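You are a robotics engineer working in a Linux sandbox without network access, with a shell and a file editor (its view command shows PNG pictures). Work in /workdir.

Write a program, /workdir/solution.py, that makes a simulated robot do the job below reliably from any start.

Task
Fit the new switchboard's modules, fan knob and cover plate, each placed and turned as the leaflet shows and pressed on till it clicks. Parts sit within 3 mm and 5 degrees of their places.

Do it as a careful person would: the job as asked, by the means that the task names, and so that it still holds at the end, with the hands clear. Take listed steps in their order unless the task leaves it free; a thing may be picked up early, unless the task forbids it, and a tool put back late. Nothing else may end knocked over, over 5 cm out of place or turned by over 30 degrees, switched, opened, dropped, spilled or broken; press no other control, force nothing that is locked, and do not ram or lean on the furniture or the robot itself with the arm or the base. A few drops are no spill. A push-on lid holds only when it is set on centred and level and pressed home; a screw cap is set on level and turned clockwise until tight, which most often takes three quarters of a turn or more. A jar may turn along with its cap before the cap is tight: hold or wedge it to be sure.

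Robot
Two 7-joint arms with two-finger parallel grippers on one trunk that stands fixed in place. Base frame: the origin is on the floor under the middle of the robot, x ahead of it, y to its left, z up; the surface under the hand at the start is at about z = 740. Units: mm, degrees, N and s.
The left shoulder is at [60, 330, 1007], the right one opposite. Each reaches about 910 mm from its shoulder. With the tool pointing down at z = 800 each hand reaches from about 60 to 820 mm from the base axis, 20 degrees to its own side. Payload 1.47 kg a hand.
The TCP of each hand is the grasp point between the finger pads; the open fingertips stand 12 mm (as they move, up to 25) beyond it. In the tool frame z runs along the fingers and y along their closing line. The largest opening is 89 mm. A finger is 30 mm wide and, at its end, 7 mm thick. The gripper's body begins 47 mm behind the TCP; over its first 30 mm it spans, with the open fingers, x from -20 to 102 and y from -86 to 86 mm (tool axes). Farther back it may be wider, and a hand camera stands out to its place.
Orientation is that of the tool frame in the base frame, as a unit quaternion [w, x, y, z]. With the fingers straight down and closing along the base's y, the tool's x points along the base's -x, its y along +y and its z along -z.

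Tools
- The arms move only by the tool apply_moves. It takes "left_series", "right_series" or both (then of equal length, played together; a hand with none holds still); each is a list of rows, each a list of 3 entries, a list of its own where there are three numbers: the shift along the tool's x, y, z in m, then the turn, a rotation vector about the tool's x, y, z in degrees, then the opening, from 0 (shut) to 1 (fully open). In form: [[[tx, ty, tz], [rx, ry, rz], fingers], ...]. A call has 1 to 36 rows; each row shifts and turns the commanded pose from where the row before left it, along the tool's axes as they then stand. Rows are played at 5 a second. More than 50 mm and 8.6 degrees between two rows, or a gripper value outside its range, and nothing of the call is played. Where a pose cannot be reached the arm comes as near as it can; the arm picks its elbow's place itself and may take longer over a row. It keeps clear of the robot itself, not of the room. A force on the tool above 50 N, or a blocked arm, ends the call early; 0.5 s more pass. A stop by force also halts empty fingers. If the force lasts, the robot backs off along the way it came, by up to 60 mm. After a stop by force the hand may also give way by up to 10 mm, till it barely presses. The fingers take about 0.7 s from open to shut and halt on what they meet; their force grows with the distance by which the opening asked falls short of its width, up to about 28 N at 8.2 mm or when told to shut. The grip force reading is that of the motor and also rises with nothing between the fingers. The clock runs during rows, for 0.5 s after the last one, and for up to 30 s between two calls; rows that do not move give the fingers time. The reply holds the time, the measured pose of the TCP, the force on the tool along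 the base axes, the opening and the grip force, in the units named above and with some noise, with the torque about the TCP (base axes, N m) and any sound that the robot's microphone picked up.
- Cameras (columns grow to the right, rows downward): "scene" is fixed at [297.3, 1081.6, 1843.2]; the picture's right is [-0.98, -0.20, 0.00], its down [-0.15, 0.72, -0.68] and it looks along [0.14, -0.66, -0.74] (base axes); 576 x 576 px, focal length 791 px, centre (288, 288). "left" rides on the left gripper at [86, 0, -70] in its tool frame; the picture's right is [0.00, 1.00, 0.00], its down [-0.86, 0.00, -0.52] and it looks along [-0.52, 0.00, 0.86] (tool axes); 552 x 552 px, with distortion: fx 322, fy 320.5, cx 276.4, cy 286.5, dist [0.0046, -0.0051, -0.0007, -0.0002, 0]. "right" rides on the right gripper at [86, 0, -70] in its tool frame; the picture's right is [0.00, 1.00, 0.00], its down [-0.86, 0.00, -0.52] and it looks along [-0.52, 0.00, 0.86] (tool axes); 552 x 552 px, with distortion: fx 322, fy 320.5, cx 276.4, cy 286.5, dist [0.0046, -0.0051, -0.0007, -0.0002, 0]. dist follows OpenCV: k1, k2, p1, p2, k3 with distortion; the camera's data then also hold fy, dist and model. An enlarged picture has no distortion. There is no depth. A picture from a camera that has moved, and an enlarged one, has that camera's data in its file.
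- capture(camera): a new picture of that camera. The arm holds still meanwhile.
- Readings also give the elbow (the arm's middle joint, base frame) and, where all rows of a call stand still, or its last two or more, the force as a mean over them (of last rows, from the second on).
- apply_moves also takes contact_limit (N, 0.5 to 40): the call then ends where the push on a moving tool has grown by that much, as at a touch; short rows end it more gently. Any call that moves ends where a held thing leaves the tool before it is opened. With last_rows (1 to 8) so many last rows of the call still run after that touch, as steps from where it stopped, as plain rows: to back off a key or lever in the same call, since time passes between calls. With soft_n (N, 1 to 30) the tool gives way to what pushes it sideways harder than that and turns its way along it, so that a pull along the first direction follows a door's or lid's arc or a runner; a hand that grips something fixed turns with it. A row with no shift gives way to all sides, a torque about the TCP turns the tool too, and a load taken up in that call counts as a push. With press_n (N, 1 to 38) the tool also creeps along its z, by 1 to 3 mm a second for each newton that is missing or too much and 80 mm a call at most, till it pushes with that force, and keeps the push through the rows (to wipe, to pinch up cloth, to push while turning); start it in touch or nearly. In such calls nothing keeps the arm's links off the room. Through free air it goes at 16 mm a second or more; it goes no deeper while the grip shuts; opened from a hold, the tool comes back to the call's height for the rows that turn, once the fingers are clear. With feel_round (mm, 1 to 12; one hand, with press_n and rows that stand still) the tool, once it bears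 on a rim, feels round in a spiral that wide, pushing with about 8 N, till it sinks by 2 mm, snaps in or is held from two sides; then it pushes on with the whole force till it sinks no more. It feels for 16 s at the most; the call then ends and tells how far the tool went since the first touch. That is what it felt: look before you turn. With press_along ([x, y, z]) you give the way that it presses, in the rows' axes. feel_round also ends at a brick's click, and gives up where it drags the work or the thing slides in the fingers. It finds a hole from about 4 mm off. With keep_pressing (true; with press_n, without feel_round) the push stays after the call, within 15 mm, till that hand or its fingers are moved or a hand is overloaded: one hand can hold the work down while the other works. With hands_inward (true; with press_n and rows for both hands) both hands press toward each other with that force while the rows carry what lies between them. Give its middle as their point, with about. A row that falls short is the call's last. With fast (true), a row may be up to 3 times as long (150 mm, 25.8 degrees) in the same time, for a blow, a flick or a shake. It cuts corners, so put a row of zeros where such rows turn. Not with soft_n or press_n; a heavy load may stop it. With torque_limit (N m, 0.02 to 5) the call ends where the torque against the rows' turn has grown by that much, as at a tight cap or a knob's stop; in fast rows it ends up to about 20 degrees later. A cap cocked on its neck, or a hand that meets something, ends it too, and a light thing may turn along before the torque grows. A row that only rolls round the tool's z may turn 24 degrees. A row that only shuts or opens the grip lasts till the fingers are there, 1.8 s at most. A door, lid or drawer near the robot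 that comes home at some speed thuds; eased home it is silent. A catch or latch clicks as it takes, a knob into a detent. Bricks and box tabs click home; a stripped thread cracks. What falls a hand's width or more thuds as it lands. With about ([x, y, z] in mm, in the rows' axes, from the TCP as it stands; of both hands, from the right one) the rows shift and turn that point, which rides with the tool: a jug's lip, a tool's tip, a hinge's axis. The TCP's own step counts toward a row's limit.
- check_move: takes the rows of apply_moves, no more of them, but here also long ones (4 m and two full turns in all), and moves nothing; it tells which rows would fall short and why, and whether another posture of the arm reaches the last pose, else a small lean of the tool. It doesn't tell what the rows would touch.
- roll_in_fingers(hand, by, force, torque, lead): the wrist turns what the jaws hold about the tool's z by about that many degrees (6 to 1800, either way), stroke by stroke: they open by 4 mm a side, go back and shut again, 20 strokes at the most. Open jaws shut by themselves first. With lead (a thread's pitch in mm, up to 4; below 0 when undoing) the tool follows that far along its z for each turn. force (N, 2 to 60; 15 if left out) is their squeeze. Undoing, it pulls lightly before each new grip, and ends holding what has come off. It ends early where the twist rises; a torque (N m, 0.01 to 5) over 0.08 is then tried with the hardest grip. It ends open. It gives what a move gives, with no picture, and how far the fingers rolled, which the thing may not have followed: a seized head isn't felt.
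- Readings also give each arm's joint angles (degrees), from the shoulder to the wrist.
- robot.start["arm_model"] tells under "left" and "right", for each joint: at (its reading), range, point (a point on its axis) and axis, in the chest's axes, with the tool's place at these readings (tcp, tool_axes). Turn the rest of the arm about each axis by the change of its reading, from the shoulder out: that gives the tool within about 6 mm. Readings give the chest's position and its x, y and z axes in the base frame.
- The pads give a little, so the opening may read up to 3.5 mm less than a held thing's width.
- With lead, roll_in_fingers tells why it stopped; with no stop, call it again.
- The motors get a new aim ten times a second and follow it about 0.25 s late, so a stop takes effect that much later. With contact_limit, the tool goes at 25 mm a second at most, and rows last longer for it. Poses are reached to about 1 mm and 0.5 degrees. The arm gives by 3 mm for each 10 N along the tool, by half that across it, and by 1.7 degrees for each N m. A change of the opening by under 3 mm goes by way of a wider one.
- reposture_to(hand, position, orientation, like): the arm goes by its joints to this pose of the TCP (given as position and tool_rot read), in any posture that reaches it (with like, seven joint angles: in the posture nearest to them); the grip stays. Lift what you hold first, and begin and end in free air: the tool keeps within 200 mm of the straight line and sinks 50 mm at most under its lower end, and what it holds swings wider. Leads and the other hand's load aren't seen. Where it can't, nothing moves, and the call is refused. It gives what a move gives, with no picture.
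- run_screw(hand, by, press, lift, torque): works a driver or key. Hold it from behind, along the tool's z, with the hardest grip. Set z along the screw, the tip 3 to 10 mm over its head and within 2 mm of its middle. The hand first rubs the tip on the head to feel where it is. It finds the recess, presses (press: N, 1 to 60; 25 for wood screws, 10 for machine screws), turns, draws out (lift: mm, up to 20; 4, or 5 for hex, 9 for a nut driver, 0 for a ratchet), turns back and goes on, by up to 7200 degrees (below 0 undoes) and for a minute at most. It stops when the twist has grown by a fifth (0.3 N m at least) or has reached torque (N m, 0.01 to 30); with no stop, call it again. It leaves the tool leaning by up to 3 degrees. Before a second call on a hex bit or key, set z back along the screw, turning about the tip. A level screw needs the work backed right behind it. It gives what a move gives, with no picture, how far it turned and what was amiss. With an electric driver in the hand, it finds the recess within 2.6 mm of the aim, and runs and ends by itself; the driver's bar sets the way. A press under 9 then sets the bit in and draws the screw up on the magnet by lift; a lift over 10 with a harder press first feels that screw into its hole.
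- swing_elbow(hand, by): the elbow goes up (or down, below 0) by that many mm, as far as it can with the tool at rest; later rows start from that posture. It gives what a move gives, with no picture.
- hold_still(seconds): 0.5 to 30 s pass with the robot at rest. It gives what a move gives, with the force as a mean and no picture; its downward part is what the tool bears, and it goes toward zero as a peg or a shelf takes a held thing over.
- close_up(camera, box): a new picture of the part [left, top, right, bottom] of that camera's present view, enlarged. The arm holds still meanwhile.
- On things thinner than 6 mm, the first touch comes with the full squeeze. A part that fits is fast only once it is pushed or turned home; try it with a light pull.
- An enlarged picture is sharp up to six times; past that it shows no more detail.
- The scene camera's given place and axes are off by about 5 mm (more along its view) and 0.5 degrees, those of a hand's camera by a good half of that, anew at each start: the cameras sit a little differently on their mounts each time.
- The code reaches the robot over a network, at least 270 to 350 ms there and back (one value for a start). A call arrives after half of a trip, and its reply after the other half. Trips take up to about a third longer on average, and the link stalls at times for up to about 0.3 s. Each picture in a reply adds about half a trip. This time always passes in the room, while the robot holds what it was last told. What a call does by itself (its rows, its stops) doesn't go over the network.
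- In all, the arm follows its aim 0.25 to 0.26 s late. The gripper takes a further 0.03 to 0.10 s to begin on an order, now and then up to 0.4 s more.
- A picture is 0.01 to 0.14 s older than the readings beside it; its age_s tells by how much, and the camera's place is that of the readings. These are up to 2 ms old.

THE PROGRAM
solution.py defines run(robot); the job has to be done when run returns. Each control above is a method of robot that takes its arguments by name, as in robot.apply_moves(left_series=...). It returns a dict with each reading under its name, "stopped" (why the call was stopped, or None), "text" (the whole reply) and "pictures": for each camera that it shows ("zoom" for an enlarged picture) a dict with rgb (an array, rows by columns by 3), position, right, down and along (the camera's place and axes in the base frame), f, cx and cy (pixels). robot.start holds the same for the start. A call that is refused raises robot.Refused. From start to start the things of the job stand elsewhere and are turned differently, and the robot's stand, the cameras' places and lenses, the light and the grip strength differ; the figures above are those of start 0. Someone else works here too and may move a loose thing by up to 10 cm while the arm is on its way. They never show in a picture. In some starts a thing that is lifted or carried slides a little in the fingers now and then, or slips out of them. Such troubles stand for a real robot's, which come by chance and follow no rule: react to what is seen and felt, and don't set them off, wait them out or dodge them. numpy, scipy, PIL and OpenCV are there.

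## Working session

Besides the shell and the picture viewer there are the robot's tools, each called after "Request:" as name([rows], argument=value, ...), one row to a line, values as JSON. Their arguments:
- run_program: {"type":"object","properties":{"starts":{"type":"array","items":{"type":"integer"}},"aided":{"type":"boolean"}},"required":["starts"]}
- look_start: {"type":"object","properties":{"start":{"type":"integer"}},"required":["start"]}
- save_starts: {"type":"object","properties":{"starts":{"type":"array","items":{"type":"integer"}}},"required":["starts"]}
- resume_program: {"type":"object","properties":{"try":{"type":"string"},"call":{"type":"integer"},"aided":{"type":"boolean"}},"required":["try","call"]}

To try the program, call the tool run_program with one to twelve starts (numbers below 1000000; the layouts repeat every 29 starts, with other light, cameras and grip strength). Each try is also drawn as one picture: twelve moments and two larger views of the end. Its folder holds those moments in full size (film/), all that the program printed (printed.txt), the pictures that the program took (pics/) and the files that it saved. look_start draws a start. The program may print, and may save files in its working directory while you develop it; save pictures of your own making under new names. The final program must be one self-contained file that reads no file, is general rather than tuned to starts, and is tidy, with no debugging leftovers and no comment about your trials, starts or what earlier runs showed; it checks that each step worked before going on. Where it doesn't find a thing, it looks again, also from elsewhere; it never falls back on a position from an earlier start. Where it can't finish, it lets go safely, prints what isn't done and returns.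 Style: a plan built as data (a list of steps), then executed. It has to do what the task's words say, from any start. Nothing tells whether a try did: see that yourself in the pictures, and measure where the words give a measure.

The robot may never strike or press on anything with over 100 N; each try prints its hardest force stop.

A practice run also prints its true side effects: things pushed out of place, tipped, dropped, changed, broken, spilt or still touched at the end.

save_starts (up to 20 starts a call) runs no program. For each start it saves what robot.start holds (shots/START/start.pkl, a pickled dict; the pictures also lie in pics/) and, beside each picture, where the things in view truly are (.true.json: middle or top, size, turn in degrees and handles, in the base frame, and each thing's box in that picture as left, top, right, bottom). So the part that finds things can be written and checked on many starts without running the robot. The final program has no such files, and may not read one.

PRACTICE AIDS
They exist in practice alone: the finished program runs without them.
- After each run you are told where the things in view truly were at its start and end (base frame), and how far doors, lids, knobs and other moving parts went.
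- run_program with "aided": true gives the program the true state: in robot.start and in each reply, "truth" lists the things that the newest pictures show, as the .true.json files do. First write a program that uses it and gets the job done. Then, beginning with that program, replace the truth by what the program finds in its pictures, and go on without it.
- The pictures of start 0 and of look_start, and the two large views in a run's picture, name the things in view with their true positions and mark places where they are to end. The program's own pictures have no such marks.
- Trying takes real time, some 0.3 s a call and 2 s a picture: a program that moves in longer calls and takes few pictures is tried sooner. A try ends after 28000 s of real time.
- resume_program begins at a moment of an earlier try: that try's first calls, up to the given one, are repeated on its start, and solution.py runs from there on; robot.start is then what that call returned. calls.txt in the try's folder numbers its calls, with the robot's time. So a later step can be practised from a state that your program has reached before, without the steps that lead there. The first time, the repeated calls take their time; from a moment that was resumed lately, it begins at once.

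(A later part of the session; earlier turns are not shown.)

```bash
cd /workdir; cat src/g_planning.py src/h_job.py; cat hooks.py build.py
```

```text
# ---------------------------------------------------------------- planning moves

HOVER, SPARE_OPENING, RELEASE = 42.0, 15.0, 6.0
DEPTHS = (8, 4)   # how far below a thing's waist the fingertips go; the deeper, the more it may slide
LEANS, TIPPING_LEANS = (0, -12, 12, 24, 35, 45), (-30, -24, -12, 0, 15, 30, 45, 52, 57, 62)


def route(hand, start, end, points, obstacles, allowed=lambda aim: True):
    """Waypoints from start to end that keep these points of the tool clear, or None."""
    margin = min(12, clearance(start, points, obstacles) - 1, clearance(end, points, obstacles) - 1)
    spare = min(8, hand.spare_reach(start) - 1, hand.spare_reach(end) - 1)
    for lift, hub_reach in itertools.product((0, 30, 60, 110, 180, 260), (None, 620, 540, 460)):
        level = min(start[2], end[2]) + lift
        first, last = [raised(aim, max(level - aim[2], 0)) for aim in (start, end)]
        waypoints = [first, last, end]
        if hub_reach:
            hub = hand.shoulder + hub_reach * heading_vector(hand.bearing((start + end) / 2))
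            hub[0], hub[2] = max(hub[0], 420), (first[2] + last[2]) / 2
            waypoints[1:1] = [np.r_[hub, aim[3:]] for aim in (start, end)]
        aims = [aim for a, b in zip([start] + waypoints, waypoints) for aim in between(a, b, 20, 10)]
        if (all(hand.spare_reach(aim) > spare and allowed(aim) for aim in aims)
                and all(clearance(aim, points, obstacles) > margin for aim in aims)):
            return [b for a, b in zip([start] + waypoints, waypoints) if not np.allclose(a, b)] or [end]
    return None


def aim_with(point_of_tool, point, heading, lean):
    """The aim that brings a point of the tool to a point in the room."""
    return np.r_[point - carry(tool_pose((0, 0, 0, heading, lean)), point_of_tool), heading, lean]


def viewpoints(hand, point, distance, obstacles, swings=(0, -30, 30, -60, 60), leans=(20, 35, 50)):
    """Aims from which the hand's camera sees a point past the fingers, the most direct ones first."""
    sight = CAMERA_ON_TOOL[:3, 3] + distance * np.array([-math.sin(math.radians(20)), 0, math.cos(math.radians(20))])
    for lean, swing in itertools.product(leans, swings):
        aim = hand.unwound(aim_with(sight, point, hand.bearing(point) + swing, lean))
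        if hand.comfortable(aim, 25) and clearance(aim, hand_points(FULL_OPENING), obstacles) > 20:
            yield aim


def stretch(hand, aim):
    """How awkward it is for the arm to come down to an aim; infinite if it cannot."""
    if not (hand.comfortable(aim, 8) and hand.comfortable(raised(aim, HOVER), 8) and -36 < aim[4] < 66):
        return math.inf
    return abs(aim[4]) / 15 + max(0, 35 - hand.spare_reach(aim)) / 15 + max(0, abs(hand.twist(aim)) - 100) / 25


def crowding(aim, gap, obstacles):
    room = clearance(aim, hand_points(round(gap)), obstacles)
    return 4 / room if room > 1.4 else math.inf


@dataclass
class Grip:
    hand: Hand
    kind: str
    width: float
    held: np.ndarray   # the thing's pose in the tool's frame

    def aim_for(self, at):
        """The aim at which the thing has this pose."""
        return self.hand.unwound(Hand.aim_of(at @ inverse(self.held), 0))

    def points(self):
        load = np.concatenate([skin(solid, 12) for solid in KINDS[self.kind].bulk])
        return np.concatenate([hand_points(round(self.width)), carry(self.held, load)])


def grips(hands, thing, obstacles):
    """The ways to take a thing as it lies, each with its cost."""
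    kind = KINDS[thing.kind]
    for angle in range(0, 360, 15 if thing.kind == "knob" else 90):
        line, width = thing.pose[:3, :3] @ heading_vector(angle), kind.widths[angle // 90 % 2]
        if width is None or abs(line[2]) > 0.25:
            continue
        for lean, depth in itertools.product(LEANS if thing.upright else TIPPING_LEANS, DEPTHS):
            pad = (-0.2 * np.clip(lean, -45, 45), 0, fingertip(width) - depth)
            aim = aim_with(pad, thing.middle, math.degrees(math.atan2(line[0], -line[1])), lean)
            costs = [stretch(hand, aim) + (max(DEPTHS) - depth) / 4 for hand in hands]
            crowded = crowding(aim, width + SPARE_OPENING, obstacles) if min(costs) < math.inf else math.inf
            for hand, cost in zip(hands, costs):
                if cost + crowded < math.inf:
                    yield cost + crowded, Grip(hand, thing.kind, width, inverse(tool_pose(aim)) @ thing.pose)


def seats(step, box):
    return [box @ pose(step.place, turn) for turn in KINDS[step.kind].turns]


def release_height(grip, seat, obstacles):
    """How far above its seat a part is when the fingers can go no lower; None if that is too high."""
    aim, (least, most) = grip.aim_for(seat), KINDS[grip.kind].let_go
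    points = hand_points(round(grip.width + RELEASE))
    return next((height for height in range(least, most + 1) if clearance(raised(aim, height), points, obstacles) > 1.2), None)


def seating_cost(grip, seat, obstacles):
    cost = stretch(grip.hand, grip.aim_for(seat))
    height = release_height(grip, seat, obstacles) if cost < math.inf else None
    return math.inf if height is None else cost + 0.15 * (height - KINDS[grip.kind].let_go[0])


def ways_to_seat(hands, thing, step, bench):
    """(cost, grip, seat) for each way to carry a thing straight to its seat."""
    obstacles, others = bench.obstacles(), bench.obstacles(without=thing)
    ways = [(cost + seating_cost(grip, seat, others), grip, seat)
            for cost, grip in grips(hands, thing, obstacles) for seat in seats(step, bench.box)]
    return sorted((way for way in ways if way[0] < math.inf), key=lambda way: way[0])


def ways_to_set_down(options, thing, bench, onward):
    """(cost, grip, pose) for setting a thing on a free spot; onward(pose) is the cost of going on from there."""
    others, ways = bench.obstacles(without=thing), []
    rests = list(resting_poses(thing.kind, thing.pose[2, 2] < -0.5))[:4]
    spots = sorted(bench.free_spots(without=thing), key=lambda spot: np.linalg.norm(spot - bench.box[:3, 3] + (150, 0, 0)))
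    for spot, rest, yaw in itertools.product(spots[:60], rests, range(0, 360, 30)):
        at = pose(spot, yaw) @ rest
        further = onward(at) + np.linalg.norm(spot - thing.middle) / 400
        for cost, grip in options if further < math.inf else ():
            if abs((at @ inverse(grip.held))[2, 1]) < 0.25:
                ways.append((cost + stretch(grip.hand, grip.aim_for(at)) + further, grip, at))
    for cost, grip, at in sorted(ways, key=lambda way: way[0]):
        if cost < math.inf and crowding(grip.aim_for(at), grip.width + SPARE_OPENING, others) < 1.5:
            yield cost, grip, at


def onward_cost(hands, thing, step, bench):
    """A function that tells the cost of carrying a thing to its seat from a pose on the table."""
    others = bench.obstacles(without=thing)
    options = [(cost + seating_cost(grip, seat, others), grip) for seat in seats(step, bench.box)
               for cost, grip in grips(hands, Thing(thing.kind, seat @ pose((0, 0, 25))), others)]
    options = sorted(options, key=lambda option: option[0])[:6]
    return lambda at: min([cost + stretch(grip.hand, grip.aim_for(at)) for cost, grip in options], default=math.inf)


def ways_to_press(hands, step, bench, obstacles):
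    """(cost, hand, aim, opening) for the ways to set the fingertips on a seated part."""
    opening = 17 if step.kind == "regulator" else 0
    top = carry(bench.box, np.add(step.place, (0, 0, KINDS[step.kind].top)))
    ways = []
    for hand, swing, lean in itertools.product(hands, range(0, 360, 15), (0, 15, 25, 35, 45)):
        aim = hand.unwound(aim_with((-14 if lean else 0, 0, fingertip(opening)), top, yaw_of(bench.box) + swing, lean))
        cost = stretch(hand, aim) + abs(aim[3] - hand.aim[3]) / 90 + np.linalg.norm(aim[:3] - hand.aim[:3]) / 100
        if cost < math.inf:
            ways.append((cost + crowding(raised(aim, 0.7), opening, obstacles), hand, aim, opening))
    return sorted((way for way in ways if way[0] < math.inf), key=lambda way: way[0])


# ---------------------------------------------------------------- the job

# From where the table is looked over: the hand, and the point at which it looks.
SURVEY = [("left", (720, 50)), ("left", (640, 420)), ("right", (740, -300)), ("right", (560, -60)),
          ("right", (540, -400)), ("left", (520, 150)), ("left", (760, 250)), ("right", (780, -80))]
# Where a part's mouth is felt for: along the hand's heading, and along its closing line.
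SEARCH = [(0.3, 0), (1.5, 0), (-0.9, 0), (0.3, 1.2), (0.3, -1.2), (2.7, 0), (-2.1, 0)]
ATTEMPTS = 14


class Job:
    def __init__(self, robot):
        self.robot, self.bench, self.sounds = robot, Bench(), []
        self.hands = {side: Hand(robot, side, self.sounds) for side in ("left", "right")}
        self.parked, self.tried = set(), []
        self.grip = self.load = None

    def clicks(self):
        """How many more parts were heard to snap in than to pop out."""
        return " ".join(self.sounds).count("snap") - " ".join(self.sounds).count("pop")

    # ---- going about

    def make_room_for(self, hand):
        for other in self.hands.values():
            if other is not hand:
                self.park(other)

    def travel(self, hand, aim):
        """Brings a hand to an aim, with the other one out of its way. False if there is no way."""
        self.make_room_for(hand)
        self.parked.discard(hand)
        return self.go(hand, aim)

    def go(self, hand, aim):
        loaded = self.grip is not None and self.grip.hand is hand
        points = self.grip.points() if loaded else hand_points(round(max(hand.gap, hand.opening)))
        for _ in range(3):
            waypoints = route(hand, hand.aim, aim, points, self.bench.obstacles(without=self.load),
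                              self.bench.over_table if loaded else lambda aim: True)
            if waypoints is None or not hand.can_follow(waypoints):
                return False
            if hand.move(*waypoints, step=26 if loaded else 44):
                return True
            if hand.reply["stopped"]:
                if loaded:
                    self.check_load()
                self.rise(hand, 30)
                raise Trouble(f"the {hand.side} hand was stopped on its way: {hand.reply['stopped']}")
        return False

    def park(self, hand):
        if hand not in self.parked:
            places = [(x, hand.shoulder[1] * aside, z, 0, 15) for x, aside, z in ((380, 1.4, 1020), (440, 1.2, 1060), (480, 1.4, 980))]
            if not any(self.go(hand, hand.unwound(place)) for place in places):
                raise Trouble(f"the {hand.side} hand finds no way aside")
            if hand.wound:
                hand.unwind()
            self.parked.add(hand)

    def rise(self, hand, by):
        """Straight up, as far as the arm reaches."""
        heights = [height for height in np.linspace(by, 0, 6)[:-1] if hand.spare_reach(raised(hand.aim, height)) > 2]
        if heights:
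            hand.move(raised(hand.aim, heights[0]))

    def view(self, hand, point, distance):
        if self.grip is None:
            hand.opening = FULL_OPENING
        return any(self.travel(hand, aim) for aim in viewpoints(hand, point, distance, self.bench.obstacles(without=self.load)))

    def nearest_hands(self, point):
        return sorted(self.hands.values(), key=lambda hand: np.linalg.norm(hand.shoulder - point))

    # ---- looking

    def get_ready(self):
        """Finds the box and the leaflet, calibrates both cameras on the box, and finds the parts."""
        bench = self.bench
        for side, point in SURVEY:
            hand = self.hands[side]
            if (bench.box is None or bench.leaflet is None) and self.view(hand, np.r_[point, bench.table], 420):
                picture = hand.look()
                if bench.leaflet is None:
                    bench.leaflet = find_leaflet(picture, bench.table)
                if bench.box is None:
                    self.find_box(hand, picture, np.r_[620, 60, bench.table + BOX_HEIGHT], 300, range(0, 360, 8), (0, 180))
        if bench.box is None:
            raise Trouble("the box is nowhere to be seen")
        for hand in self.hands.values():
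            self.calibrate(hand)
        self.survey(SURVEY[:3], lambda: False)
        self.survey(SURVEY[3:], lambda: len(bench.things) >= len(PLAN))

    def find_box(self, hand, picture, near, within, yaws, turns=(0,)):
        bench = self.bench
        guess = spot_box(picture, bench.done, near, within, yaws)
        if guess is not None:
            fit = fit_box(hand.look_at(guess[:3, 3], 150), bench.done, guess, 10, turns, 8, self.load_solids(picture))
            if fit.support > 0.6:
                bench.box = levelled(fit.pose)
                return True
        return False

    def find_box_again(self, hand):
        near = self.bench.box[:3, 3]
        for offset in ((0, 0, 0), (-80, 60, 0), (40, -80, 0)):
            if self.view(hand, near + offset, 340) and self.find_box(hand, hand.look(), near, 140, yaw_of(self.bench.box) + span(48, 8)):
                return
        raise Trouble("the box is not where it was")

    def check_box(self, hand):
        """Takes the box's exact pose from where the hand is. False if it had to be looked for."""
        picture = hand.look()
        fit = fit_box(picture, self.bench.done, self.bench.box, 6, hidden_by=self.load_solids(picture))
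        if fit.support < 0.6:
            self.find_box_again(hand)
            return False
        self.bench.box = levelled(fit.pose)
        return True

    def load_solids(self, picture):
        return [] if self.grip is None else placed(KINDS[self.grip.kind].bulk, picture.hand_pose @ self.grip.held)

    def calibrate(self, hand):
        bench = self.bench
        for _ in range(3):
            options = list(viewpoints(hand, bench.box[:3, 3], 230, bench.obstacles(), range(-75, 76, 25), (5, 20, 35, 50)))
            views = []
            while options and len(views) < 4:
                novelty = [min([apart(tool_pose(aim), picture.hand_pose)[1] for picture, _ in views] or [abs(hand.twist(aim))])
                           for aim in options]
                if self.travel(hand, options.pop(int(np.argmax(novelty)))):
                    picture = hand.look_at(bench.box[:3, 3], 115)
                    fit = fit_box(picture, bench.done, bench.box, 8, depth=8)
                    if fit.support < 0.7:
                        break
                    views.append((picture, fit.pose))
            if len(views) >= 3:
                bench.box = calibrate(hand, views)
                if hand is self.hands["left"]:
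                    bench.table = bench.box[2, 3] - BOX_HEIGHT
                return
            self.find_box_again(hand)
        raise Trouble(f"the {hand.side} camera could not be calibrated")

    def survey(self, views, enough):
        for side, point in views:
            if enough():
                return
< truncated lines 299-340 >
..."
        things = self.things_for(step)
        for hand in self.hands.values():
            if hand.wound:
                self.park(hand)
        for most_tries in (1, ATTEMPTS):
            for thing, grip, at, is_seat in self.options(step, things):
                pick = grip.aim_for(thing.pose)
                if sum(np.allclose(pick, aim, atol=6) for aim in self.tried) <= most_tries and self.practicable(thing, grip, at, is_seat):
                    self.tried.append(pick)
                    return thing, grip, at, is_seat
        raise Trouble(f"there is no way to carry the {step.kind}")

    def options(self, step, things):
        """First the ways straight to the seat, then those to a spot from which it is easier."""
        bench, hands = self.bench, list(self.hands.values())
        ways = [(cost + 0.5 * (grip.hand in self.parked), thing, grip, seat) for thing in things if thing.upright
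                for cost, grip, seat in ways_to_seat(hands, thing, step, bench)]
        for _, thing, grip, seat in sorted(ways, key=lambda way: way[0])[:16]:
            yield thing, grip, seat, True
        for thing in things:
            takes = sorted(grips(hands, thing, bench.obstacles()), key=lambda option: option[0])
            onward = onward_cost(hands, thing, step, bench) if thing.upright else lambda at: 0
            for _, grip, at in itertools.islice(ways_to_set_down(takes[:8] if thing.upright else takes, thing, bench, onward), 30):
                yield thing, grip, at, False

    def practicable(self, thing, grip, at, is_seat):
        """Has the arm a way to the thing, and on with it?"""
        hand, bench, pick, place = grip.hand, self.bench, grip.aim_for(thing.pose), grip.aim_for(at)
        there = route(hand, hand.aim, raised(pick, HOVER), hand_points(round(grip.width + SPARE_OPENING)), bench.obstacles())
        onward = there and route(hand, raised(pick, HOVER), raised(place, HOVER), grip.points(), bench.obstacles(thing), bench.over_table)
        if not onward:
            return False
        self.make_room_for(hand)
        return hand.can_follow(there + [pick, raised(pick, HOVER)] + onward + [raised(place, 10 * is_seat)])

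    def take(self, thing, grip):
        """Picks a thing up. False if it turned out to lie otherwise, so that the plan has to be made anew."""
        hand, planned = grip.hand, grip.aim_for(thing.pose)
        hand.opening = grip.width + SPARE_OPENING
        if not self.travel(hand, raised(planned, HOVER)):
            raise Trouble(f"the hand does not get to the {thing.kind}")
        if thing.kind == "cover":
            seen = fit_cover(hand.look(), thing.pose)
        else:
            foot = np.r_[corners_of(placed(KINDS[thing.kind].bulk, thing.pose)).mean(axis=0)[:2], self.bench.floor(thing.middle)]
            seen = identify(hand.look_at(thing.middle, 55), PARTS, foot, 12)
        if seen is None:
            self.rise(hand, 40)
            self.look_for(thing)
            return False
        turned = [seen.pose @ pose(yaw=turn) for turn in KINDS[seen.kind].turns]
        before, known_as = thing.pose, thing.kind
        thing.kind, thing.pose = seen.kind, min(turned, key=lambda at: apart(at, before)[1])
        off, twisted = apart(before, thing.pose)
        if thing.kind != known_as or off > 7 or twisted > 8:
            return False
        aim = grip.aim_for(thing.pose)
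        if not hand.move(aim, step=4, touch=5):
            self.rise(hand, HOVER)
            self.look_for(thing)
            raise Trouble(f"the fingers met something on the way down to the {thing.kind}")
        hand.open_to(0)
        if not hand.holds(grip.width):
            hand.open_to(grip.width + SPARE_OPENING)
            self.rise(hand, HOVER)
            self.look_for(thing)
            raise Trouble(f"the fingers missed the {thing.kind}")
        missed = carry(inverse(hand.measured), thing.middle) - carry(grip.held, (0, 0, KINDS[thing.kind].waist))
        grip.held = pose(missed * (1, 0, 1)) @ grip.held
        self.grip, self.load = grip, thing
        hand.move(raised(aim, HOVER))
        self.check_load()
        return True

    def check_load(self):
        hand, thing = self.grip.hand, self.load
        if not hand.holds(self.grip.width):
            self.grip = self.load = None
            thing.pose = pose(hand.aim[:3])
            self.rise(hand, 40)
            self.look_for(thing)
            raise Trouble(f"the {thing.kind} slipped from the fingers")

    def bring_over(self, aim):
        arrived = self.travel(self.grip.hand, raised(aim, HOVER))
        self.check_load()
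        if not arrived:
            raise Trouble(f"the {self.grip.kind} cannot be brought to its place")

    def release(self, at):
        hand, thing = self.grip.hand, self.load
        hand.open_to(self.grip.width + RELEASE)
        thing.pose, self.grip, self.load = at, None, None
        self.rise(hand, 30)

    def set_down(self, at):
        hand, aim = self.grip.hand, self.grip.aim_for(at)
        self.bring_over(aim)
        if hand.move(raised(aim, 16), step=5, touch=4):
            hand.move(raised(aim, -2), step=2, touch=3)
        self.release(at)

    def set_into(self, step, seat):
        """Sets the load into the mouth of its place and lets go of it."""
        bench, grip, hand = self.bench, self.grip, self.grip.hand
        in_box, most = inverse(bench.box) @ seat, KINDS[step.kind].let_go[1]
        for offset in SEARCH:
            self.bring_over(grip.aim_for(bench.box @ in_box))
            if not self.check_box(hand):
                continue
            seat = bench.box @ in_box
            aim, height = grip.aim_for(seat), release_height(grip, seat, bench.obstacles(without=self.load)) or most
            aim[:3] += carry(pose(yaw=aim[3]), (*offset, 0))
            if hand.move(raised(aim, most + 13), step=5, touch=4):
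                hand.settle()
                for force in (4, 7):
                    if hand.move(raised(aim, height), step=2, touch=force) or hand.measured[2, 3] - aim[2] < height + 3:
                        self.check_load()
                        return self.release(seat)
            hand.move(raised(aim, HOVER), step=15)
        raise Trouble(f"the {step.kind} does not go into its place")

    def press_home(self, step, thing):
        bench = self.bench
        for _, hand, aim, opening in ways_to_press(list(self.hands.values()), step, bench, bench.obstacles(without=thing))[:8]:
            hand.opening = opening
            if self.travel(hand, raised(aim, 26)):
                break
        else:
            raise Trouble(f"there is no way to press the {step.kind}")
        hand.open_to(opening)
        for force in (8, 14, 18):
            hand.move(raised(aim, -2 - force), step=2, touch=force)
            if self.clicks() > len(bench.done):
                break
        above = hand.measured[2, 3] - aim[2]
        hand.move(raised(aim, 50))
        if self.clicks() <= len(bench.done) or above > 3:
            self.look_for(thing)
            raise Trouble(f"the {step.kind} did not click home")
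        bench.things.remove(thing)
        bench.done.append(step)

    def free_hand(self):
        """Sets down what is still held: where it was taken from, or else on a free spot."""
        if self.grip is None:
            return
        grip, thing = self.grip, self.load
        elsewhere = ways_to_set_down([(0, grip)], thing, self.bench, lambda at: 0)
        back = [thing.pose] if thing.kind == "cover" or not self.bench.on_box(thing.middle) else []
        for at in itertools.chain(back, (at for _, _, at in itertools.islice(elsewhere, 12))):
            try:
                return self.set_down(at)
            except Trouble:
                if self.grip is None:
                    return
        raise Failure(f"there is no place to set the {thing.kind} down")

    def carry_out(self, step):
        self.tried = []
        for _ in range(ATTEMPTS):
            try:
                thing, grip, at, is_seat = self.choose(step)
                if not self.take(thing, grip):
                    continue
                if is_seat:
                    self.set_into(step, at)
                    return self.press_home(step, thing)
                self.set_down(at)
            except (Trouble, self.robot.Refused) as trouble:
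                print(f"Trying again: {trouble}.")
                self.free_hand()
        raise Failure(f"the {step.kind} could not be fitted")

    def withdraw(self):
        """Lowers what is still held till it stands, lets go, and takes the hands out of the way."""
        if self.grip is not None:
            hand = self.grip.hand
            hand.move(raised(hand.aim, self.bench.table - hand.aim[2]), step=5, touch=3)
            self.release(hand.measured @ self.grip.held)
        for hand in self.hands.values():
            with contextlib.suppress(Trouble):
                self.park(hand)


def run(robot):
    job = Job(robot)
    try:
        job.get_ready()
        for step in PLAN:
            job.carry_out(step)
    except (Trouble, Failure, robot.Refused) as trouble:
        print(f"Stopped: {trouble}.")
    job.withdraw()
    left = [step.kind for step in PLAN if step not in job.bench.done]
    print("Not fitted: " + ", ".join(left) + "." if left else "All parts are fitted.")


# ======== dev hooks
import pickle,time,traceback
np.set_printoptions(suppress=True,precision=1,linewidth=200)
_S=dict(n=0,t=0,calls=0,truth=None,depth=0,pics=0)
def sounds(reply): return " ".join(line for line in reply["text"].splitlines() if line.startswith("heard"))
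def _log(*a): print('%3d %6.1f'%(_S['calls'],_S['t']),*a,flush=True)
def _pp(M): return None if M is None else '%s y%.1f t%.1f'%(M[:3,3].round(1),yaw_of(M),math.degrees(math.acos(min(1,M[2,2]))))
def _wrap(owner,name,after=None,before=None):
    f=owner[name] if isinstance(owner,dict) else getattr(owner,name)
    def g(*a,**k):
        if before: before(*a,**k)
        r=f(*a,**k)
        if after: after(r,*a,**k)
        return r
    if isinstance(owner,dict): owner[name]=g
    else: setattr(owner,name,g)
def _pic(r,h,d):
    _S['pics']+=1; r.n=_S['pics']
    dd=dict(d); dd['rgb']=cv2.imencode('.jpg',d['rgb'],[1,97,cv2.IMWRITE_JPEG_SAMPLING_FACTOR,cv2.IMWRITE_JPEG_SAMPLING_FACTOR_444])[1]
    pickle.dump(dict(data=dd,hand=r.hand_pose,mount=h.mount,tint=h.tint,gap=h.gap,side=h.side,truth=_S['truth'],call=_S['calls']),open('p%03d.pkl'%r.n,'wb'))
_wrap(Hand,'picture',_pic)
def _tr(kind,M):
    T=[t for t in _S['truth'] or [] if kind in t['name'] and 'tray' not in t['name']]
    if not T or M is None: return ''
    t=min(T,key=lambda t:np.linalg.norm(t['centre']-M[:3,3])); c=carry(M,(0,0,t['size'][2]/2 if kind!='grid' else -27))
    return ' | err %s y%.1f tilt%s'%((c-t['centre']).round(1),wrap(yaw_of(M)-t['yaw']),t['tilt'])
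def _keep(name,pic,**k): pickle.dump(k,open('a%03d_%s.pkl'%(pic.n,name),'wb'))
G=globals()
def _id(r,p,kinds,spot,within,*a,**k):
    _keep('identify',p,spot=spot,within=within,result=r and (r.kind,r.pose)); w,sh,f,kd=identify_.last[0] if hasattr(identify_,'last') else identify.last[0]
    _log('  identify p%d'%p.n,spot.round(),r and r.kind,_pp(f.pose),'%s w%d sh%.2f sup%.2f'%(kd,w,sh,f.support),_tr(kd,f.pose))
identify_=identify
_wrap(G,'identify',_id)
_wrap(G,'fit_cover',lambda r,p,at:(_keep('cover',p,at=at),_log('  cover p%d'%p.n,_pp(r and r.pose),_tr('cover',r and r.pose))))
_wrap(G,'fit_box',lambda r,p,done,at,*a,**k:(_keep('box',p,at=at,done=len(done),result=r.pose,hidden=[(s.corners) for s in k.get('hidden_by',())]),_log('  box p%d'%p.n,_pp(r.pose),'sup%.2f'%r.support,_tr('grid',r.pose))))
_wrap(G,'find_leaflet',lambda r,p,t:_log('  leaflet p%d'%p.n,_pp(r)))
_wrap(G,'calibrate',lambda r,h,v:_log('  cal',h.side,h.mount.round(2).tolist(),_pp(r)))
_wrap(Job,'check_box',lambda r,j,h:j.grip and _log('  inhand',_tr(j.grip.kind,h.measured@j.grip.held)))
_wrap(Hand,'settle',lambda r,h:_log('   settled',h.measured[:3,3]-h.aim[:3]))
def _state(j,s):
    b=j.bench; pickle.dump(dict(box=b.box,leaflet=b.leaflet,table=b.table,things=[(t.kind,t.pose) for t in b.things],trays=b.trays,done=len(b.done),edge=b.edge,maps=cv2.imencode('.png',b.wood+2*b.blue)[1],aims={k:h.aim for k,h in j.hands.items()}),open('s%04d.pkl'%_S['calls'],'wb'))
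_wrap(Job,'choose',before=_state)
_wrap(Job,'carry_out',before=lambda j,s:_log('STEP',len(j.bench.done),s.kind))
_wrap(Job,'choose',lambda r,j,s:_log(' plan',r[0].kind,_pp(r[0].pose),r[1].hand.side,'w%d'%r[1].width,'pick',r[1].aim_for(r[0].pose).round(),'place',r[1].aim_for(r[2]).round(),'seat' if r[3] else 'RELAY','d%.0f'%(fingertip(r[1].width)-carry(r[1].held,(0,0,KINDS[r[1].kind].waist))[2]),np.round(r[1].hand.reply[r[1].hand.side+'_joint angles'])))
_wrap(Hand,'unwind',lambda r,h:_log('   unwound',h.side,np.round(h.reply[h.side+'_joint angles'])),lambda h:_log('   wound',h.side,np.round(h.reply[h.side+'_joint angles'])))
def _mv(r,h,*w,**k):
    if k.get('touch') or not r:
        _log('   move',h.side[0],'ok' if r else 'SHORT' if not h.reply['stopped'] else 'stop','to',np.array(w[-1]),'off',h.aim_of(h.measured,w[-1][3])-w[-1],'F',np.array(h.reply[h.side+'_contact_force']),'gap',h.gap,sounds(h.reply),
             '' if r or k.get('touch') else [l for l in h.reply['text'].splitlines() if 'short' in l or 'stop' in l]+[h.reply[h.side+'_joint angles']])
_wrap(Hand,'move',_mv)
_wrap(Hand,'open_to',lambda r,h,o:_log('   grip',round(o),'gap',h.gap,sounds(h.reply)))
_wrap(Hand,'can_follow',lambda r,h,w:r or _log('   cannot',h.side,np.array(w[-1]),_S.get('check','')[:260].replace('\n',' ')))
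_wrap(G,'route',lambda r,h,a,b,*x:r or _log('   noroute',h.side,a,b))
_run=run
def _instrument(robot):
    for name in ('apply_moves','capture','close_up','check_move','reposture_to','swing_elbow','hold_still'):
        def after(r,*a,_n=name,**k):
            _S['calls']+=1; _S['t']=r.get('t',_S['t'])
            if r.get('truth'): _S['truth']=r['truth']
            if _n=='check_move': _S['check']=r['text'][r['text'].find('short'):]
            if sounds(r): _log('   SOUND',sounds(r))
        _wrap(robot,name,after)
def run(robot):
    _instrument(robot); t0=time.time()
    try: _run(robot)
    except Exception: traceback.print_exc(file=__import__('sys').stdout)
    print(('.'*99+'\n')*23,end=''); print('real %.0f s, cpu %.0f s, %d pictures'%(time.time()-t0,time.process_time(),_S['pics']))
import glob,sys
s=''.join(open(f).read() for f in sorted(glob.glob('/workdir/src/*.py')))
if '--dev' in sys.argv:
    s=s.replace('    return Thing(kind, fit.pose) if fit.support > 0.6 and (sh','    identify.last = sorted(judged, key=lambda entry: -entry[0])\n    return Thing(kind, fit.pose) if fit.support > 0.6 and (sh')
    s+=open('/workdir/hooks.py').read()
for a in sys.argv[1:]:
    if a.endswith('.py'): s+='\n'+open(a).read()
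open('/workdir/solution.py','w').write(s); compile(s,'solution.py','exec'); print(len(s.splitlines()),'lines')
```

```bash
cd /workdir; sed -n 140,200p src/h_job.py; cat dev.py; cat tmp/ds.py; cat tmp/x4.py; cat lg; cat sub.py; cat py
```

```text
                bench.box = calibrate(hand, views)
                if hand is self.hands["left"]:
                    bench.table = bench.box[2, 3] - BOX_HEIGHT
                return
            self.find_box_again(hand)
        raise Trouble(f"the {hand.side} camera could not be calibrated")

    def survey(self, views, enough):
        for side, point in views:
            if enough():
                return
            if self.view(self.hands[side], np.r_[point, self.bench.table], 420):
                self.look_over(self.hands[side])

    def look_over(self, hand):
        """Brings what is known of the loose things in view up to date."""
        bench, picture = self.bench, hand.look()
        bench.map_ground(picture)
        bench.things = [thing for thing in bench.things if still_there(picture, thing)]
        if not any(thing.kind == "cover" for thing in bench.things):
            guess = spot_cover(picture, picture.onto_plane(carry(picture.pose, (0, -20, 100)), bench.table + TRAY_RIM), 320)
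            cover = None if guess is None else fit_cover(hand.look_at(guess[:3, 3], 160), guess)
            bench.things += [cover] if cover else []
        passed_over = []
        while len(passed_over) < 16 and (spot := odd_spot(picture, bench, passed_over)) is not None:
            passed_over.append(spot)
            thing = identify(hand.look_at(spot + (0, 0, 20), 62), PARTS, spot, 18)
            if thing:
                bench.things = [other for other in bench.things if np.linalg.norm(other.middle - thing.middle) > 15] + [thing]

    def things_for(self, step):
        """The loose things that may be this step's part. One that is tipped over is known only by its size."""
        def found():
            alike = [thing for thing in self.bench.things if KINDS[thing.kind].widths == KINDS[step.kind].widths]
            return ([thing for thing in alike if thing.upright and thing.kind == step.kind]
                    or [thing for thing in alike if not thing.upright])

        self.survey(SURVEY, found)
        if not found():
            raise Trouble(f"no {step.kind} is to be seen")
        return found()

    def look_for(self, thing):
        """Looks round the place where a thing went missing."""
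        self.bench.things = [other for other in self.bench.things if other is not thing]
        for hand in self.nearest_hands(thing.middle):
            if self.view(hand, np.r_[thing.middle[:2], self.bench.table], 380):
                return self.look_over(hand)

    # ---- handling

    def choose(self, step):
        """A thing, a grip on it, the pose to bring it to, and whether that is its seat or a stop on the way."""
        things = self.things_for(step)
        for hand in self.hands.values():
            if hand.wound:
                self.park(hand)
        for most_tries in (1, ATTEMPTS):
            for thing, grip, at, is_seat in self.options(step, things):
                pick = grip.aim_for(thing.pose)
                if sum(np.allclose(pick, aim, atol=6) for aim in self.tried) <= most_tries and self.practicable(thing, grip, at, is_seat):
import glob,pickle,json,sys
exec(''.join(open(f).read() for f in sorted(glob.glob('/workdir/src/*.py'))).replace('    return Thing(kind, fit.pose) if fit.support > 0.6 and (sh','    identify.last = sorted(judged, key=lambda entry: -entry[0])\n    return Thing(kind, fit.pose) if fit.support > 0.6 and (sh'))
from mont import mont
np.set_printoptions(suppress=True,precision=2,linewidth=170)
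def load(f): return pickle.load(open(f,'rb'))
def hand_pose_of(d):
    M=np.eye(4); M[:3,:3]=Rotation.from_matrix(np.stack([d['right'],d['down'],d['along']],1)).as_matrix(); M[:3,3]=d['position']; return M@inverse(CAMERA_ON_TOOL)
def overlay(pic,shape,at,im=None,col=(0,255,0),k=1,hidden_by=()):
    if im is None: im=cv2.resize(pic.data['rgb'][:,:,::-1],None,fx=k,fy=k,interpolation=cv2.INTER_CUBIC).copy()
    e=outline(pic,shape,at,1.0,hidden_by)
    for p in pic.project(e.points): cv2.circle(im,tuple(((p*k-.5)*16).astype(int)),16,col,-1,shift=4)
    return im
import time
def pic_of(d,mount=np.zeros(6),tint=np.ones(3),gap=88.7): return Picture(d['data'],d['hand'],mount,tint,placed(finger_solids(gap)+[PALM],d['hand']))
def sets(): return [(f.split('/')[1][9:],load(f)) for f in sorted(glob.glob('runs/01[56]_*/data.pkl'))]
def truth(D,n): return [t for t in D['truth'] if n in t['name']]
def looks_img(p):
    L=p.looks; im=L[...,0:1]*np.array([255,255,255])+L[...,1:2]*np.array([90,90,90])+L[...,2:3]*np.array([0,0,255])+L[...,3:4]*np.array([0,220,220])+p.ground[...,1:]*np.array([120,0,0])+p.ground[...,:1]*np.array([0,25,60])
    im=im*p.clear[...,None]+(1-p.clear[...,None])*np.array([0,70,0]); return np.clip(im,0,255).astype(np.uint8)
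def rp(run,n):
    f=rdir(run)+'/p%03d.pkl'%n; d=load(f); d['data']['rgb']=cv2.imdecode(d['data']['rgb'],1)
    p=pic_of(d,d['mount'],d['tint'],d['gap']); p.truth=d['truth']; p.gap=d['gap']; p.side=d['side']; return p
def ra(run,n,name): return load(rdir(run)+'/a%03d_%s.pkl'%(n,name))
def rdir(run): return (glob.glob('runs/'+run) or sorted(glob.glob('runs/'+run+'*')))[0]
def calls(run,name): return [int(f.split('/')[-1][1:4]) for f in sorted(glob.glob(rdir(run)+'/a*_%s.pkl'%name))]
def runs(*pre): return [d.split('/')[1] for p in pre for d in sorted(glob.glob('runs/%s*'%p))]
def bgr(p): return p.data['rgb'][:,:,::-1].copy()
def sheet(ims,cols,size=400,out='tmp/o.png'):
    ims=[cv2.resize(i,(size,size),interpolation=cv2.INTER_AREA) for i in ims]
    while len(ims)%cols: ims.append(ims[0]*0)
    cv2.imwrite(out,np.vstack([np.hstack(ims[i:i+cols]) for i in range(0,len(ims),cols)]))
from dev import *
import re
def drops():
    out=[]
    for run in runs('023'):
        L=open(rdir(run)+'/printed.txt').read().splitlines()
        for i,l in enumerate(L):
            if 'SHOTS' in l:
                ns=eval(l[l.index('['):]); out.append(dict(run=run,where=l.split()[3],ns=ns,kind=L[i+1].split()[3],call=int(l.split()[0])))
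    return out
def bench_of(run,call):
    d=load(rdir(run)+'/s%04d.pkl'%call); b=Bench(); b.box,b.leaflet,b.table,b.trays,b.edge=[d[k] for k in('box','leaflet','table','trays','edge')]
    m=cv2.imdecode(d['maps'],0); b.wood,b.blue=m&1,m>>1; b.things=[Thing(*t) for t in d['things']]; b.done=PLAN[:d['done']]; b.aims=d['aims']
    if run.startswith('023'): b.done=[PLAN[3],PLAN[4],PLAN[10]][:d['done']]
    return b
if __name__=='__main__':
    D=drops()
    sheet([bgr(rp(d['run'],d['ns'][0])) for d in D if d['where']=='table'],7,180,'tmp/o.png')
    last={d['run']:d for d in D if d['where']=='box'}
    sheet([bgr(rp(d['run'],d['ns'][0])) for d in last.values()],3,420,'tmp/o2.png'); print(len(D))
import random
def show(h,*names):
    h.look(); _log('   TRUTH',[(t['name'][:5],t['centre'],t['yaw'],t['tilt']) for t in _S['truth'] if any(n in t['name'] for n in names)])
def force(h):
    h.reply=h.listen(h.robot.hold_still(seconds=0.5)); return np.array(h.reply[h.side+'_contact_force'])
def shots(job,point,tag):
    b=job.bench
    for hand in job.nearest_hands(point):
        hand.opening=FULL_OPENING
        options=list(viewpoints(hand,point,230,b.obstacles(),range(-75,76,25),(5,20,35,50))); P=[]
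        while options and len(P)<3:
            nov=[min([apart(tool_pose(a),p.hand_pose)[1] for p in P] or [-abs(hand.twist(a))]) for a in options]
            if job.travel(hand,options.pop(int(np.argmax(nov)))): P.append(hand.look_at(point,130 if tag=='box' else 75))
        if P:
            _state(job,None); _log('SHOTS',tag,[p.n for p in P]); return P
def run(robot):
    _instrument(robot)
    try: exp(robot)
    except Exception: traceback.print_exc(file=__import__('sys').stdout)
    print(('.'*99+'\n')*26)
def exp(robot):
    job=Job(robot); job.get_ready(); b=job.bench; rnd=random.Random(int(b.box[0,3]*1000))
    for k in (3,4): job.carry_out(PLAN[k])
    step=PLAN[10]; job.tried=[]
    while True:
        thing,grip,at,seat=job.choose(step)
        if not job.take(thing,grip): continue
        if seat: job.set_into(step,at); break
        job.set_down(at)
    hand=grip.hand; g=grip.aim_for(thing.pose); top=carry(thing.pose,(0,0,15))
    def press(lean,f,st=2):
        aim=hand.unwound(aim_with((-14 if lean else 0,0,fingertip(0)),top,g[3],lean)); n=len(job.sounds)
        if not hand.comfortable(raised(aim,26),5): return None
        hand.opening=0
        if not job.travel(hand,raised(aim,22)): return None
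        hand.open_to(0); hand.move(raised(aim,9),step=3,touch=3); hand.move(raised(aim,-2-f),step=st,touch=f)
        _log('PRESS lean',lean,'F',f,'step',st,'above %.1f'%(hand.measured[2,3]-aim[2]),job.sounds[n:]); hand.move(raised(aim,22)); return ' '.join(job.sounds[n:])
    def pull(by):
        hand.opening=grip.width+10; job.travel(hand,raised(g,25)); hand.open_to(hand.opening); hand.move(raised(g,1.5),step=3,touch=4); n=len(job.sounds); hand.open_to(0)
        for k in range(2,by+2):
            hand.move(raised(g,k+.5)); _log('PULL',k,'%.1f'%(hand.measured[2,3]-g[2]),force(hand),hand.gap,job.sounds[n:]); n=len(job.sounds)
        show(hand,'knob','regul'); hand.open_to(grip.width+8); job.rise(hand,25); show(hand,'knob','regul')
    first=rnd.choice([(25,8),(35,8),(45,8),(25,3,1),(35,3,1),(45,3,1)])
    s=press(*first)
    if s is None: s=press(35,8)
    for a in ((15,14),(25,8),(25,14),(35,14),(45,14)):
        if 'pop' in (s or ''): break
        s=press(*a)
    pull(7)
    for a in ((25,3,1),(25,8),(25,14)):
        press(*a)
        if job.clicks()>=3: break
    _log('CLICKS',job.clicks()); show(hand,'knob','regul')
    b.things.remove(thing); b.done.append(step)
    # drops
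    for k,where in ((0,'table'),(5,'table'),(8,'table'),(7,'box'),(1,'box'),(9,'box')):
        try:
            things=[t for t in b.things if t.kind==PLAN[k].kind and t.upright]
            if not things: continue
            t=things[0]; cost,gr=min(grips(list(job.hands.values()),t,b.obstacles()),key=lambda o:o[0])
            if not job.take(t,gr): continue
            h=gr.hand
            for _ in range(12):
                a=h.aim.copy()
                if where=='box': a[:3]=carry(b.box,(rnd.uniform(-100,100),rnd.uniform(-60,60),rnd.uniform(55,75))); a[3]+=rnd.uniform(-40,40)
                else: a[:3]=(rnd.uniform(580,740),rnd.uniform(-380,-160),b.table+rnd.uniform(80,125))
                a=h.unwound(a)
                if h.comfortable(a,15) and job.travel(h,a): break
            h.opening=gr.width+14; h.move(h.aim+(rnd.uniform(-15,15),rnd.uniform(-40,40),0,0,0),step=14)
            job.grip=job.load=None; b.things.remove(t); job.rise(h,40); pt=np.r_[a[:2],b.table+15]
            if where=='table':
                job.view(h,pt,380); h.look(); T=[u for u in _S['truth'] if t.kind in u['name']]
                pt=np.array(min(T,key=lambda u:np.linalg.norm(u['centre']-pt))['centre'])+(rnd.uniform(-8,8),rnd.uniform(-8,8),0)
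            shots(job,b.box[:3,3] if where=='box' else pt,where)
            T=[u for u in _S['truth'] if t.kind in u['name']]
            u=min(T,key=lambda u:np.linalg.norm(u['centre']-pt)); _log('DROPPED',t.kind,where,'from',a.round(),u['centre'],u['yaw'],u['tilt'])
            b.things.append(Thing('regulator',pose(np.array(u['centre'])-(0,0,16))))
        except Exception as e: _log('EXC',repr(e)); job.free_hand()
    job.withdraw()
#!/bin/bash
# lg RUN_startS fromcall tocall
awk -v a=${2:-0} -v b=${3:-99999} '{ if ($1+0>0 && $2 ~ /^[0-9]+\.[0-9]$/) c=$1+0; if (c>=a && c<=b && $0 !~ /^\.\.\.\./) print }' $(ls -d /workdir/runs/$1 2>/dev/null || ls -d /workdir/runs/$1* | head -1)/printed.txt | sed -e 's/  */ /g' -e 's/\[ /[/g' | cut -c1-${4:-200}
def sub(f,a,b):
    f='/workdir/'+f; s=open(f).read(); assert s.count(a)==1,(f,a,s.count(a)); open(f,'w').write(s.replace(a,b))
def cut(f,a,b,new):
    f='/workdir/'+f; s=open(f).read(); assert s.count(a)==1,(f,a,s.count(a)); i=s.index(a); j=s.index(b,i) if b else len(s); open(f,'w').write(s[:i]+new+s[j:])
#!/bin/bash
cd /workdir; PYTHONPATH=/workdir:$PYTHONPATH exec python3 "$@"
```

```bash
cd /workdir; ls; ls runs; df -h . | tail -1; nproc; free -g
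```

```text
base.py
build.py
dev.py
dump.py
exp.py
fit.py
hooks.py
lg
mont.py
mv.py
pics
py
runs
shots
solution.py
src
start0
stitch.py
sub.py
tmp
util.py
003_start0
004_start0
005_start0
006_start0
007_start0
008_start0
009_start0
010_start0
011_start0
012_start0
013_start0
014_start0
015_start1
015_start18
016_start101
016_start135
016_start15
016_start170
016_start24
016_start28
016_start33
016_start69
017_start0
018_start0
019_start1
019_start14
019_start18
020_start0
021_start30
021_start31
021_start40
021_start42
021_start44
021_start47
021_start53
021_start62
022_start44
023_start58
023_start61
023_start67
023_start72
023_start73
023_start80
023_start83
023_start85
/dev/vda        252G  2.9G   79G   4% /
2
               total        used        free      shared  buff/cache   available
Mem:               3           0           3           0           0           3
Swap:              0           0           0
```

```bash
cd /workdir; ./py tmp/ds.py; grep -h DROPPED runs/023_*/printed.txt | cut -c1-150
```

```text
36
192  349.7 DROPPED rocker table from [ 693. -254.  845.  -52.   -0.] [658.0, -308.0, 755.0] -12.0 85
214  383.6 DROPPED socket table from [ 691. -238.  860.    8.   -0.] [634.0, -227.0, 766.0] 79.0 85
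236  419.8 DROPPED blank table from [ 604. -185.  839.  -31.    0.] [526.0, -127.0, 759.0] -113.0 93
258  468.0 DROPPED power box from [624.  16. 866. -46.   0.] [735.0, -59.0, 751.0] -178.0 85
282  521.1 DROPPED rocker box from [587. 112. 859. -65.   0.] [592.0, 110.0, 810.0] -70.0 0
301  556.1 DROPPED charger box from [607.  68. 868.  42.   0.] [630.0, 95.0, 804.0] -134.0 86
209  359.7 DROPPED rocker table from [ 725. -200.  840.   -5.   24.] [819.0, -212.0, 756.0] 176.0 180
231  393.5 DROPPED socket table from [ 697. -242.  820.   -7.   12.] [620.0, -187.0, 759.0] -9.0 0
253  434.4 DROPPED blank table from [ 710. -236.  842.  -91.    0.] [710.0, -235.0, 759.0] 89.0 0
275  480.3 DROPPED power box from [623.  29. 862. -95.   0.] [602.0, 3.0, 805.0] 11.0 85
299  535.6 DROPPED rocker box from [610. 102. 857. 140.   0.] [608.0, 91.0, 810.0] 53.0 0
318  572.6 DROPPED charger box from [671. 168. 857. -12.   0.] [672.0, 162.0, 809.0] -15.0 0
232  404.4 DROPPED rocker table from [ 598. -248.  858.   30.    0.] [616.0, -283.0, 755.0] 64.0 85
258  455.5 DROPPED power box from [589. -94. 851. -93.  -0.] [593.0, -94.0, 810.0] -89.0 0
282  507.5 DROPPED charger box from [ 577. -102.  866.  -64.    0.] [555.0, -63.0, 804.0] -9.0 85
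210  345.1 DROPPED rocker table from [ 580. -174.  821.   96.   -0.] [580.0, -173.0, 760.0] 95.0 0
232  381.4 DROPPED socket table from [ 735. -272.  852.   69.    0.] [723.0, -308.0, 766.0] -121.0 85
254  415.8 DROPPED blank table from [ 646. -332.  844.  -29.    0.] [643.0, -336.0, 759.0] 155.0 0
278  460.5 DROPPED power box from [572.  33. 866. -51.   0.] [572.0, 27.0, 810.0] 130.0 0
303  509.7 DROPPED rocker box from [681.  95. 868. -22.  24.] [688.0, 92.0, 810.0] 163.0 0
328  553.5 DROPPED charger box from [671. -12. 861.  61.   0.] [652.0, -39.0, 804.0] -116.0 85
199  367.7 DROPPED rocker table from [ 672. -294.  841.   44.   -0.] [608.0, -435.0, 756.0] -58.0 0
221  402.7 DROPPED socket table from [ 738. -242.  823.  -60.   -0.] [715.0, -258.0, 765.0] -62.0 83
243  441.2 DROPPED blank table from [ 646. -347.  842.   21.    0.] [672.0, -257.0, 754.0] 11.0 85
265  490.1 DROPPED power box from [649.  19. 851.  50.   0.] [650.0, 19.0, 810.0] 50.0 0
289  539.6 DROPPED rocker box from [646.  44. 864.  11.   0.] [677.0, 60.0, 805.0] 45.0 85
313  590.3 DROPPED charger box from [642. -10. 866.  89.  24.] [647.0, -5.0, 809.0] 69.0 0
193  343.3 DROPPED rocker table from [ 700. -271.  843.   16.   24.] [722.0, -245.0, 766.0] -174.0 83
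215  386.1 DROPPED socket table from [ 587. -258.  862.  -95.    0.] [588.0, -259.0, 759.0] -100.0 0
237  420.4 DROPPED blank table from [ 613. -173.  853.    7.    0.] [511.0, -225.0, 754.0] -130.0 85
267  460.6 DROPPED rocker box from [630.   5. 857.  74.   0.] [672.0, 6.0, 790.0] -91.0 0
187  330.5 DROPPED rocker table from [ 702. -238.  853.  112.    0.] [651.0, -135.0, 755.0] -72.0 85
209  365.2 DROPPED socket table from [ 613. -171.  837.   -2.   -0.] [614.0, -148.0, 759.0] 94.0 0
231  398.9 DROPPED blank table from [ 712. -300.  842.    7.   -0.] [739.0, -307.0, 754.0] 45.0 85
252  442.3 DROPPED power box from [567.  83. 856.   2.   0.] [574.0, 86.0, 810.0] 87.0 0
276  491.6 DROPPED rocker box from [565. 108. 863.  18.   0.] [567.0, 108.0, 810.0] 17.0 0
```

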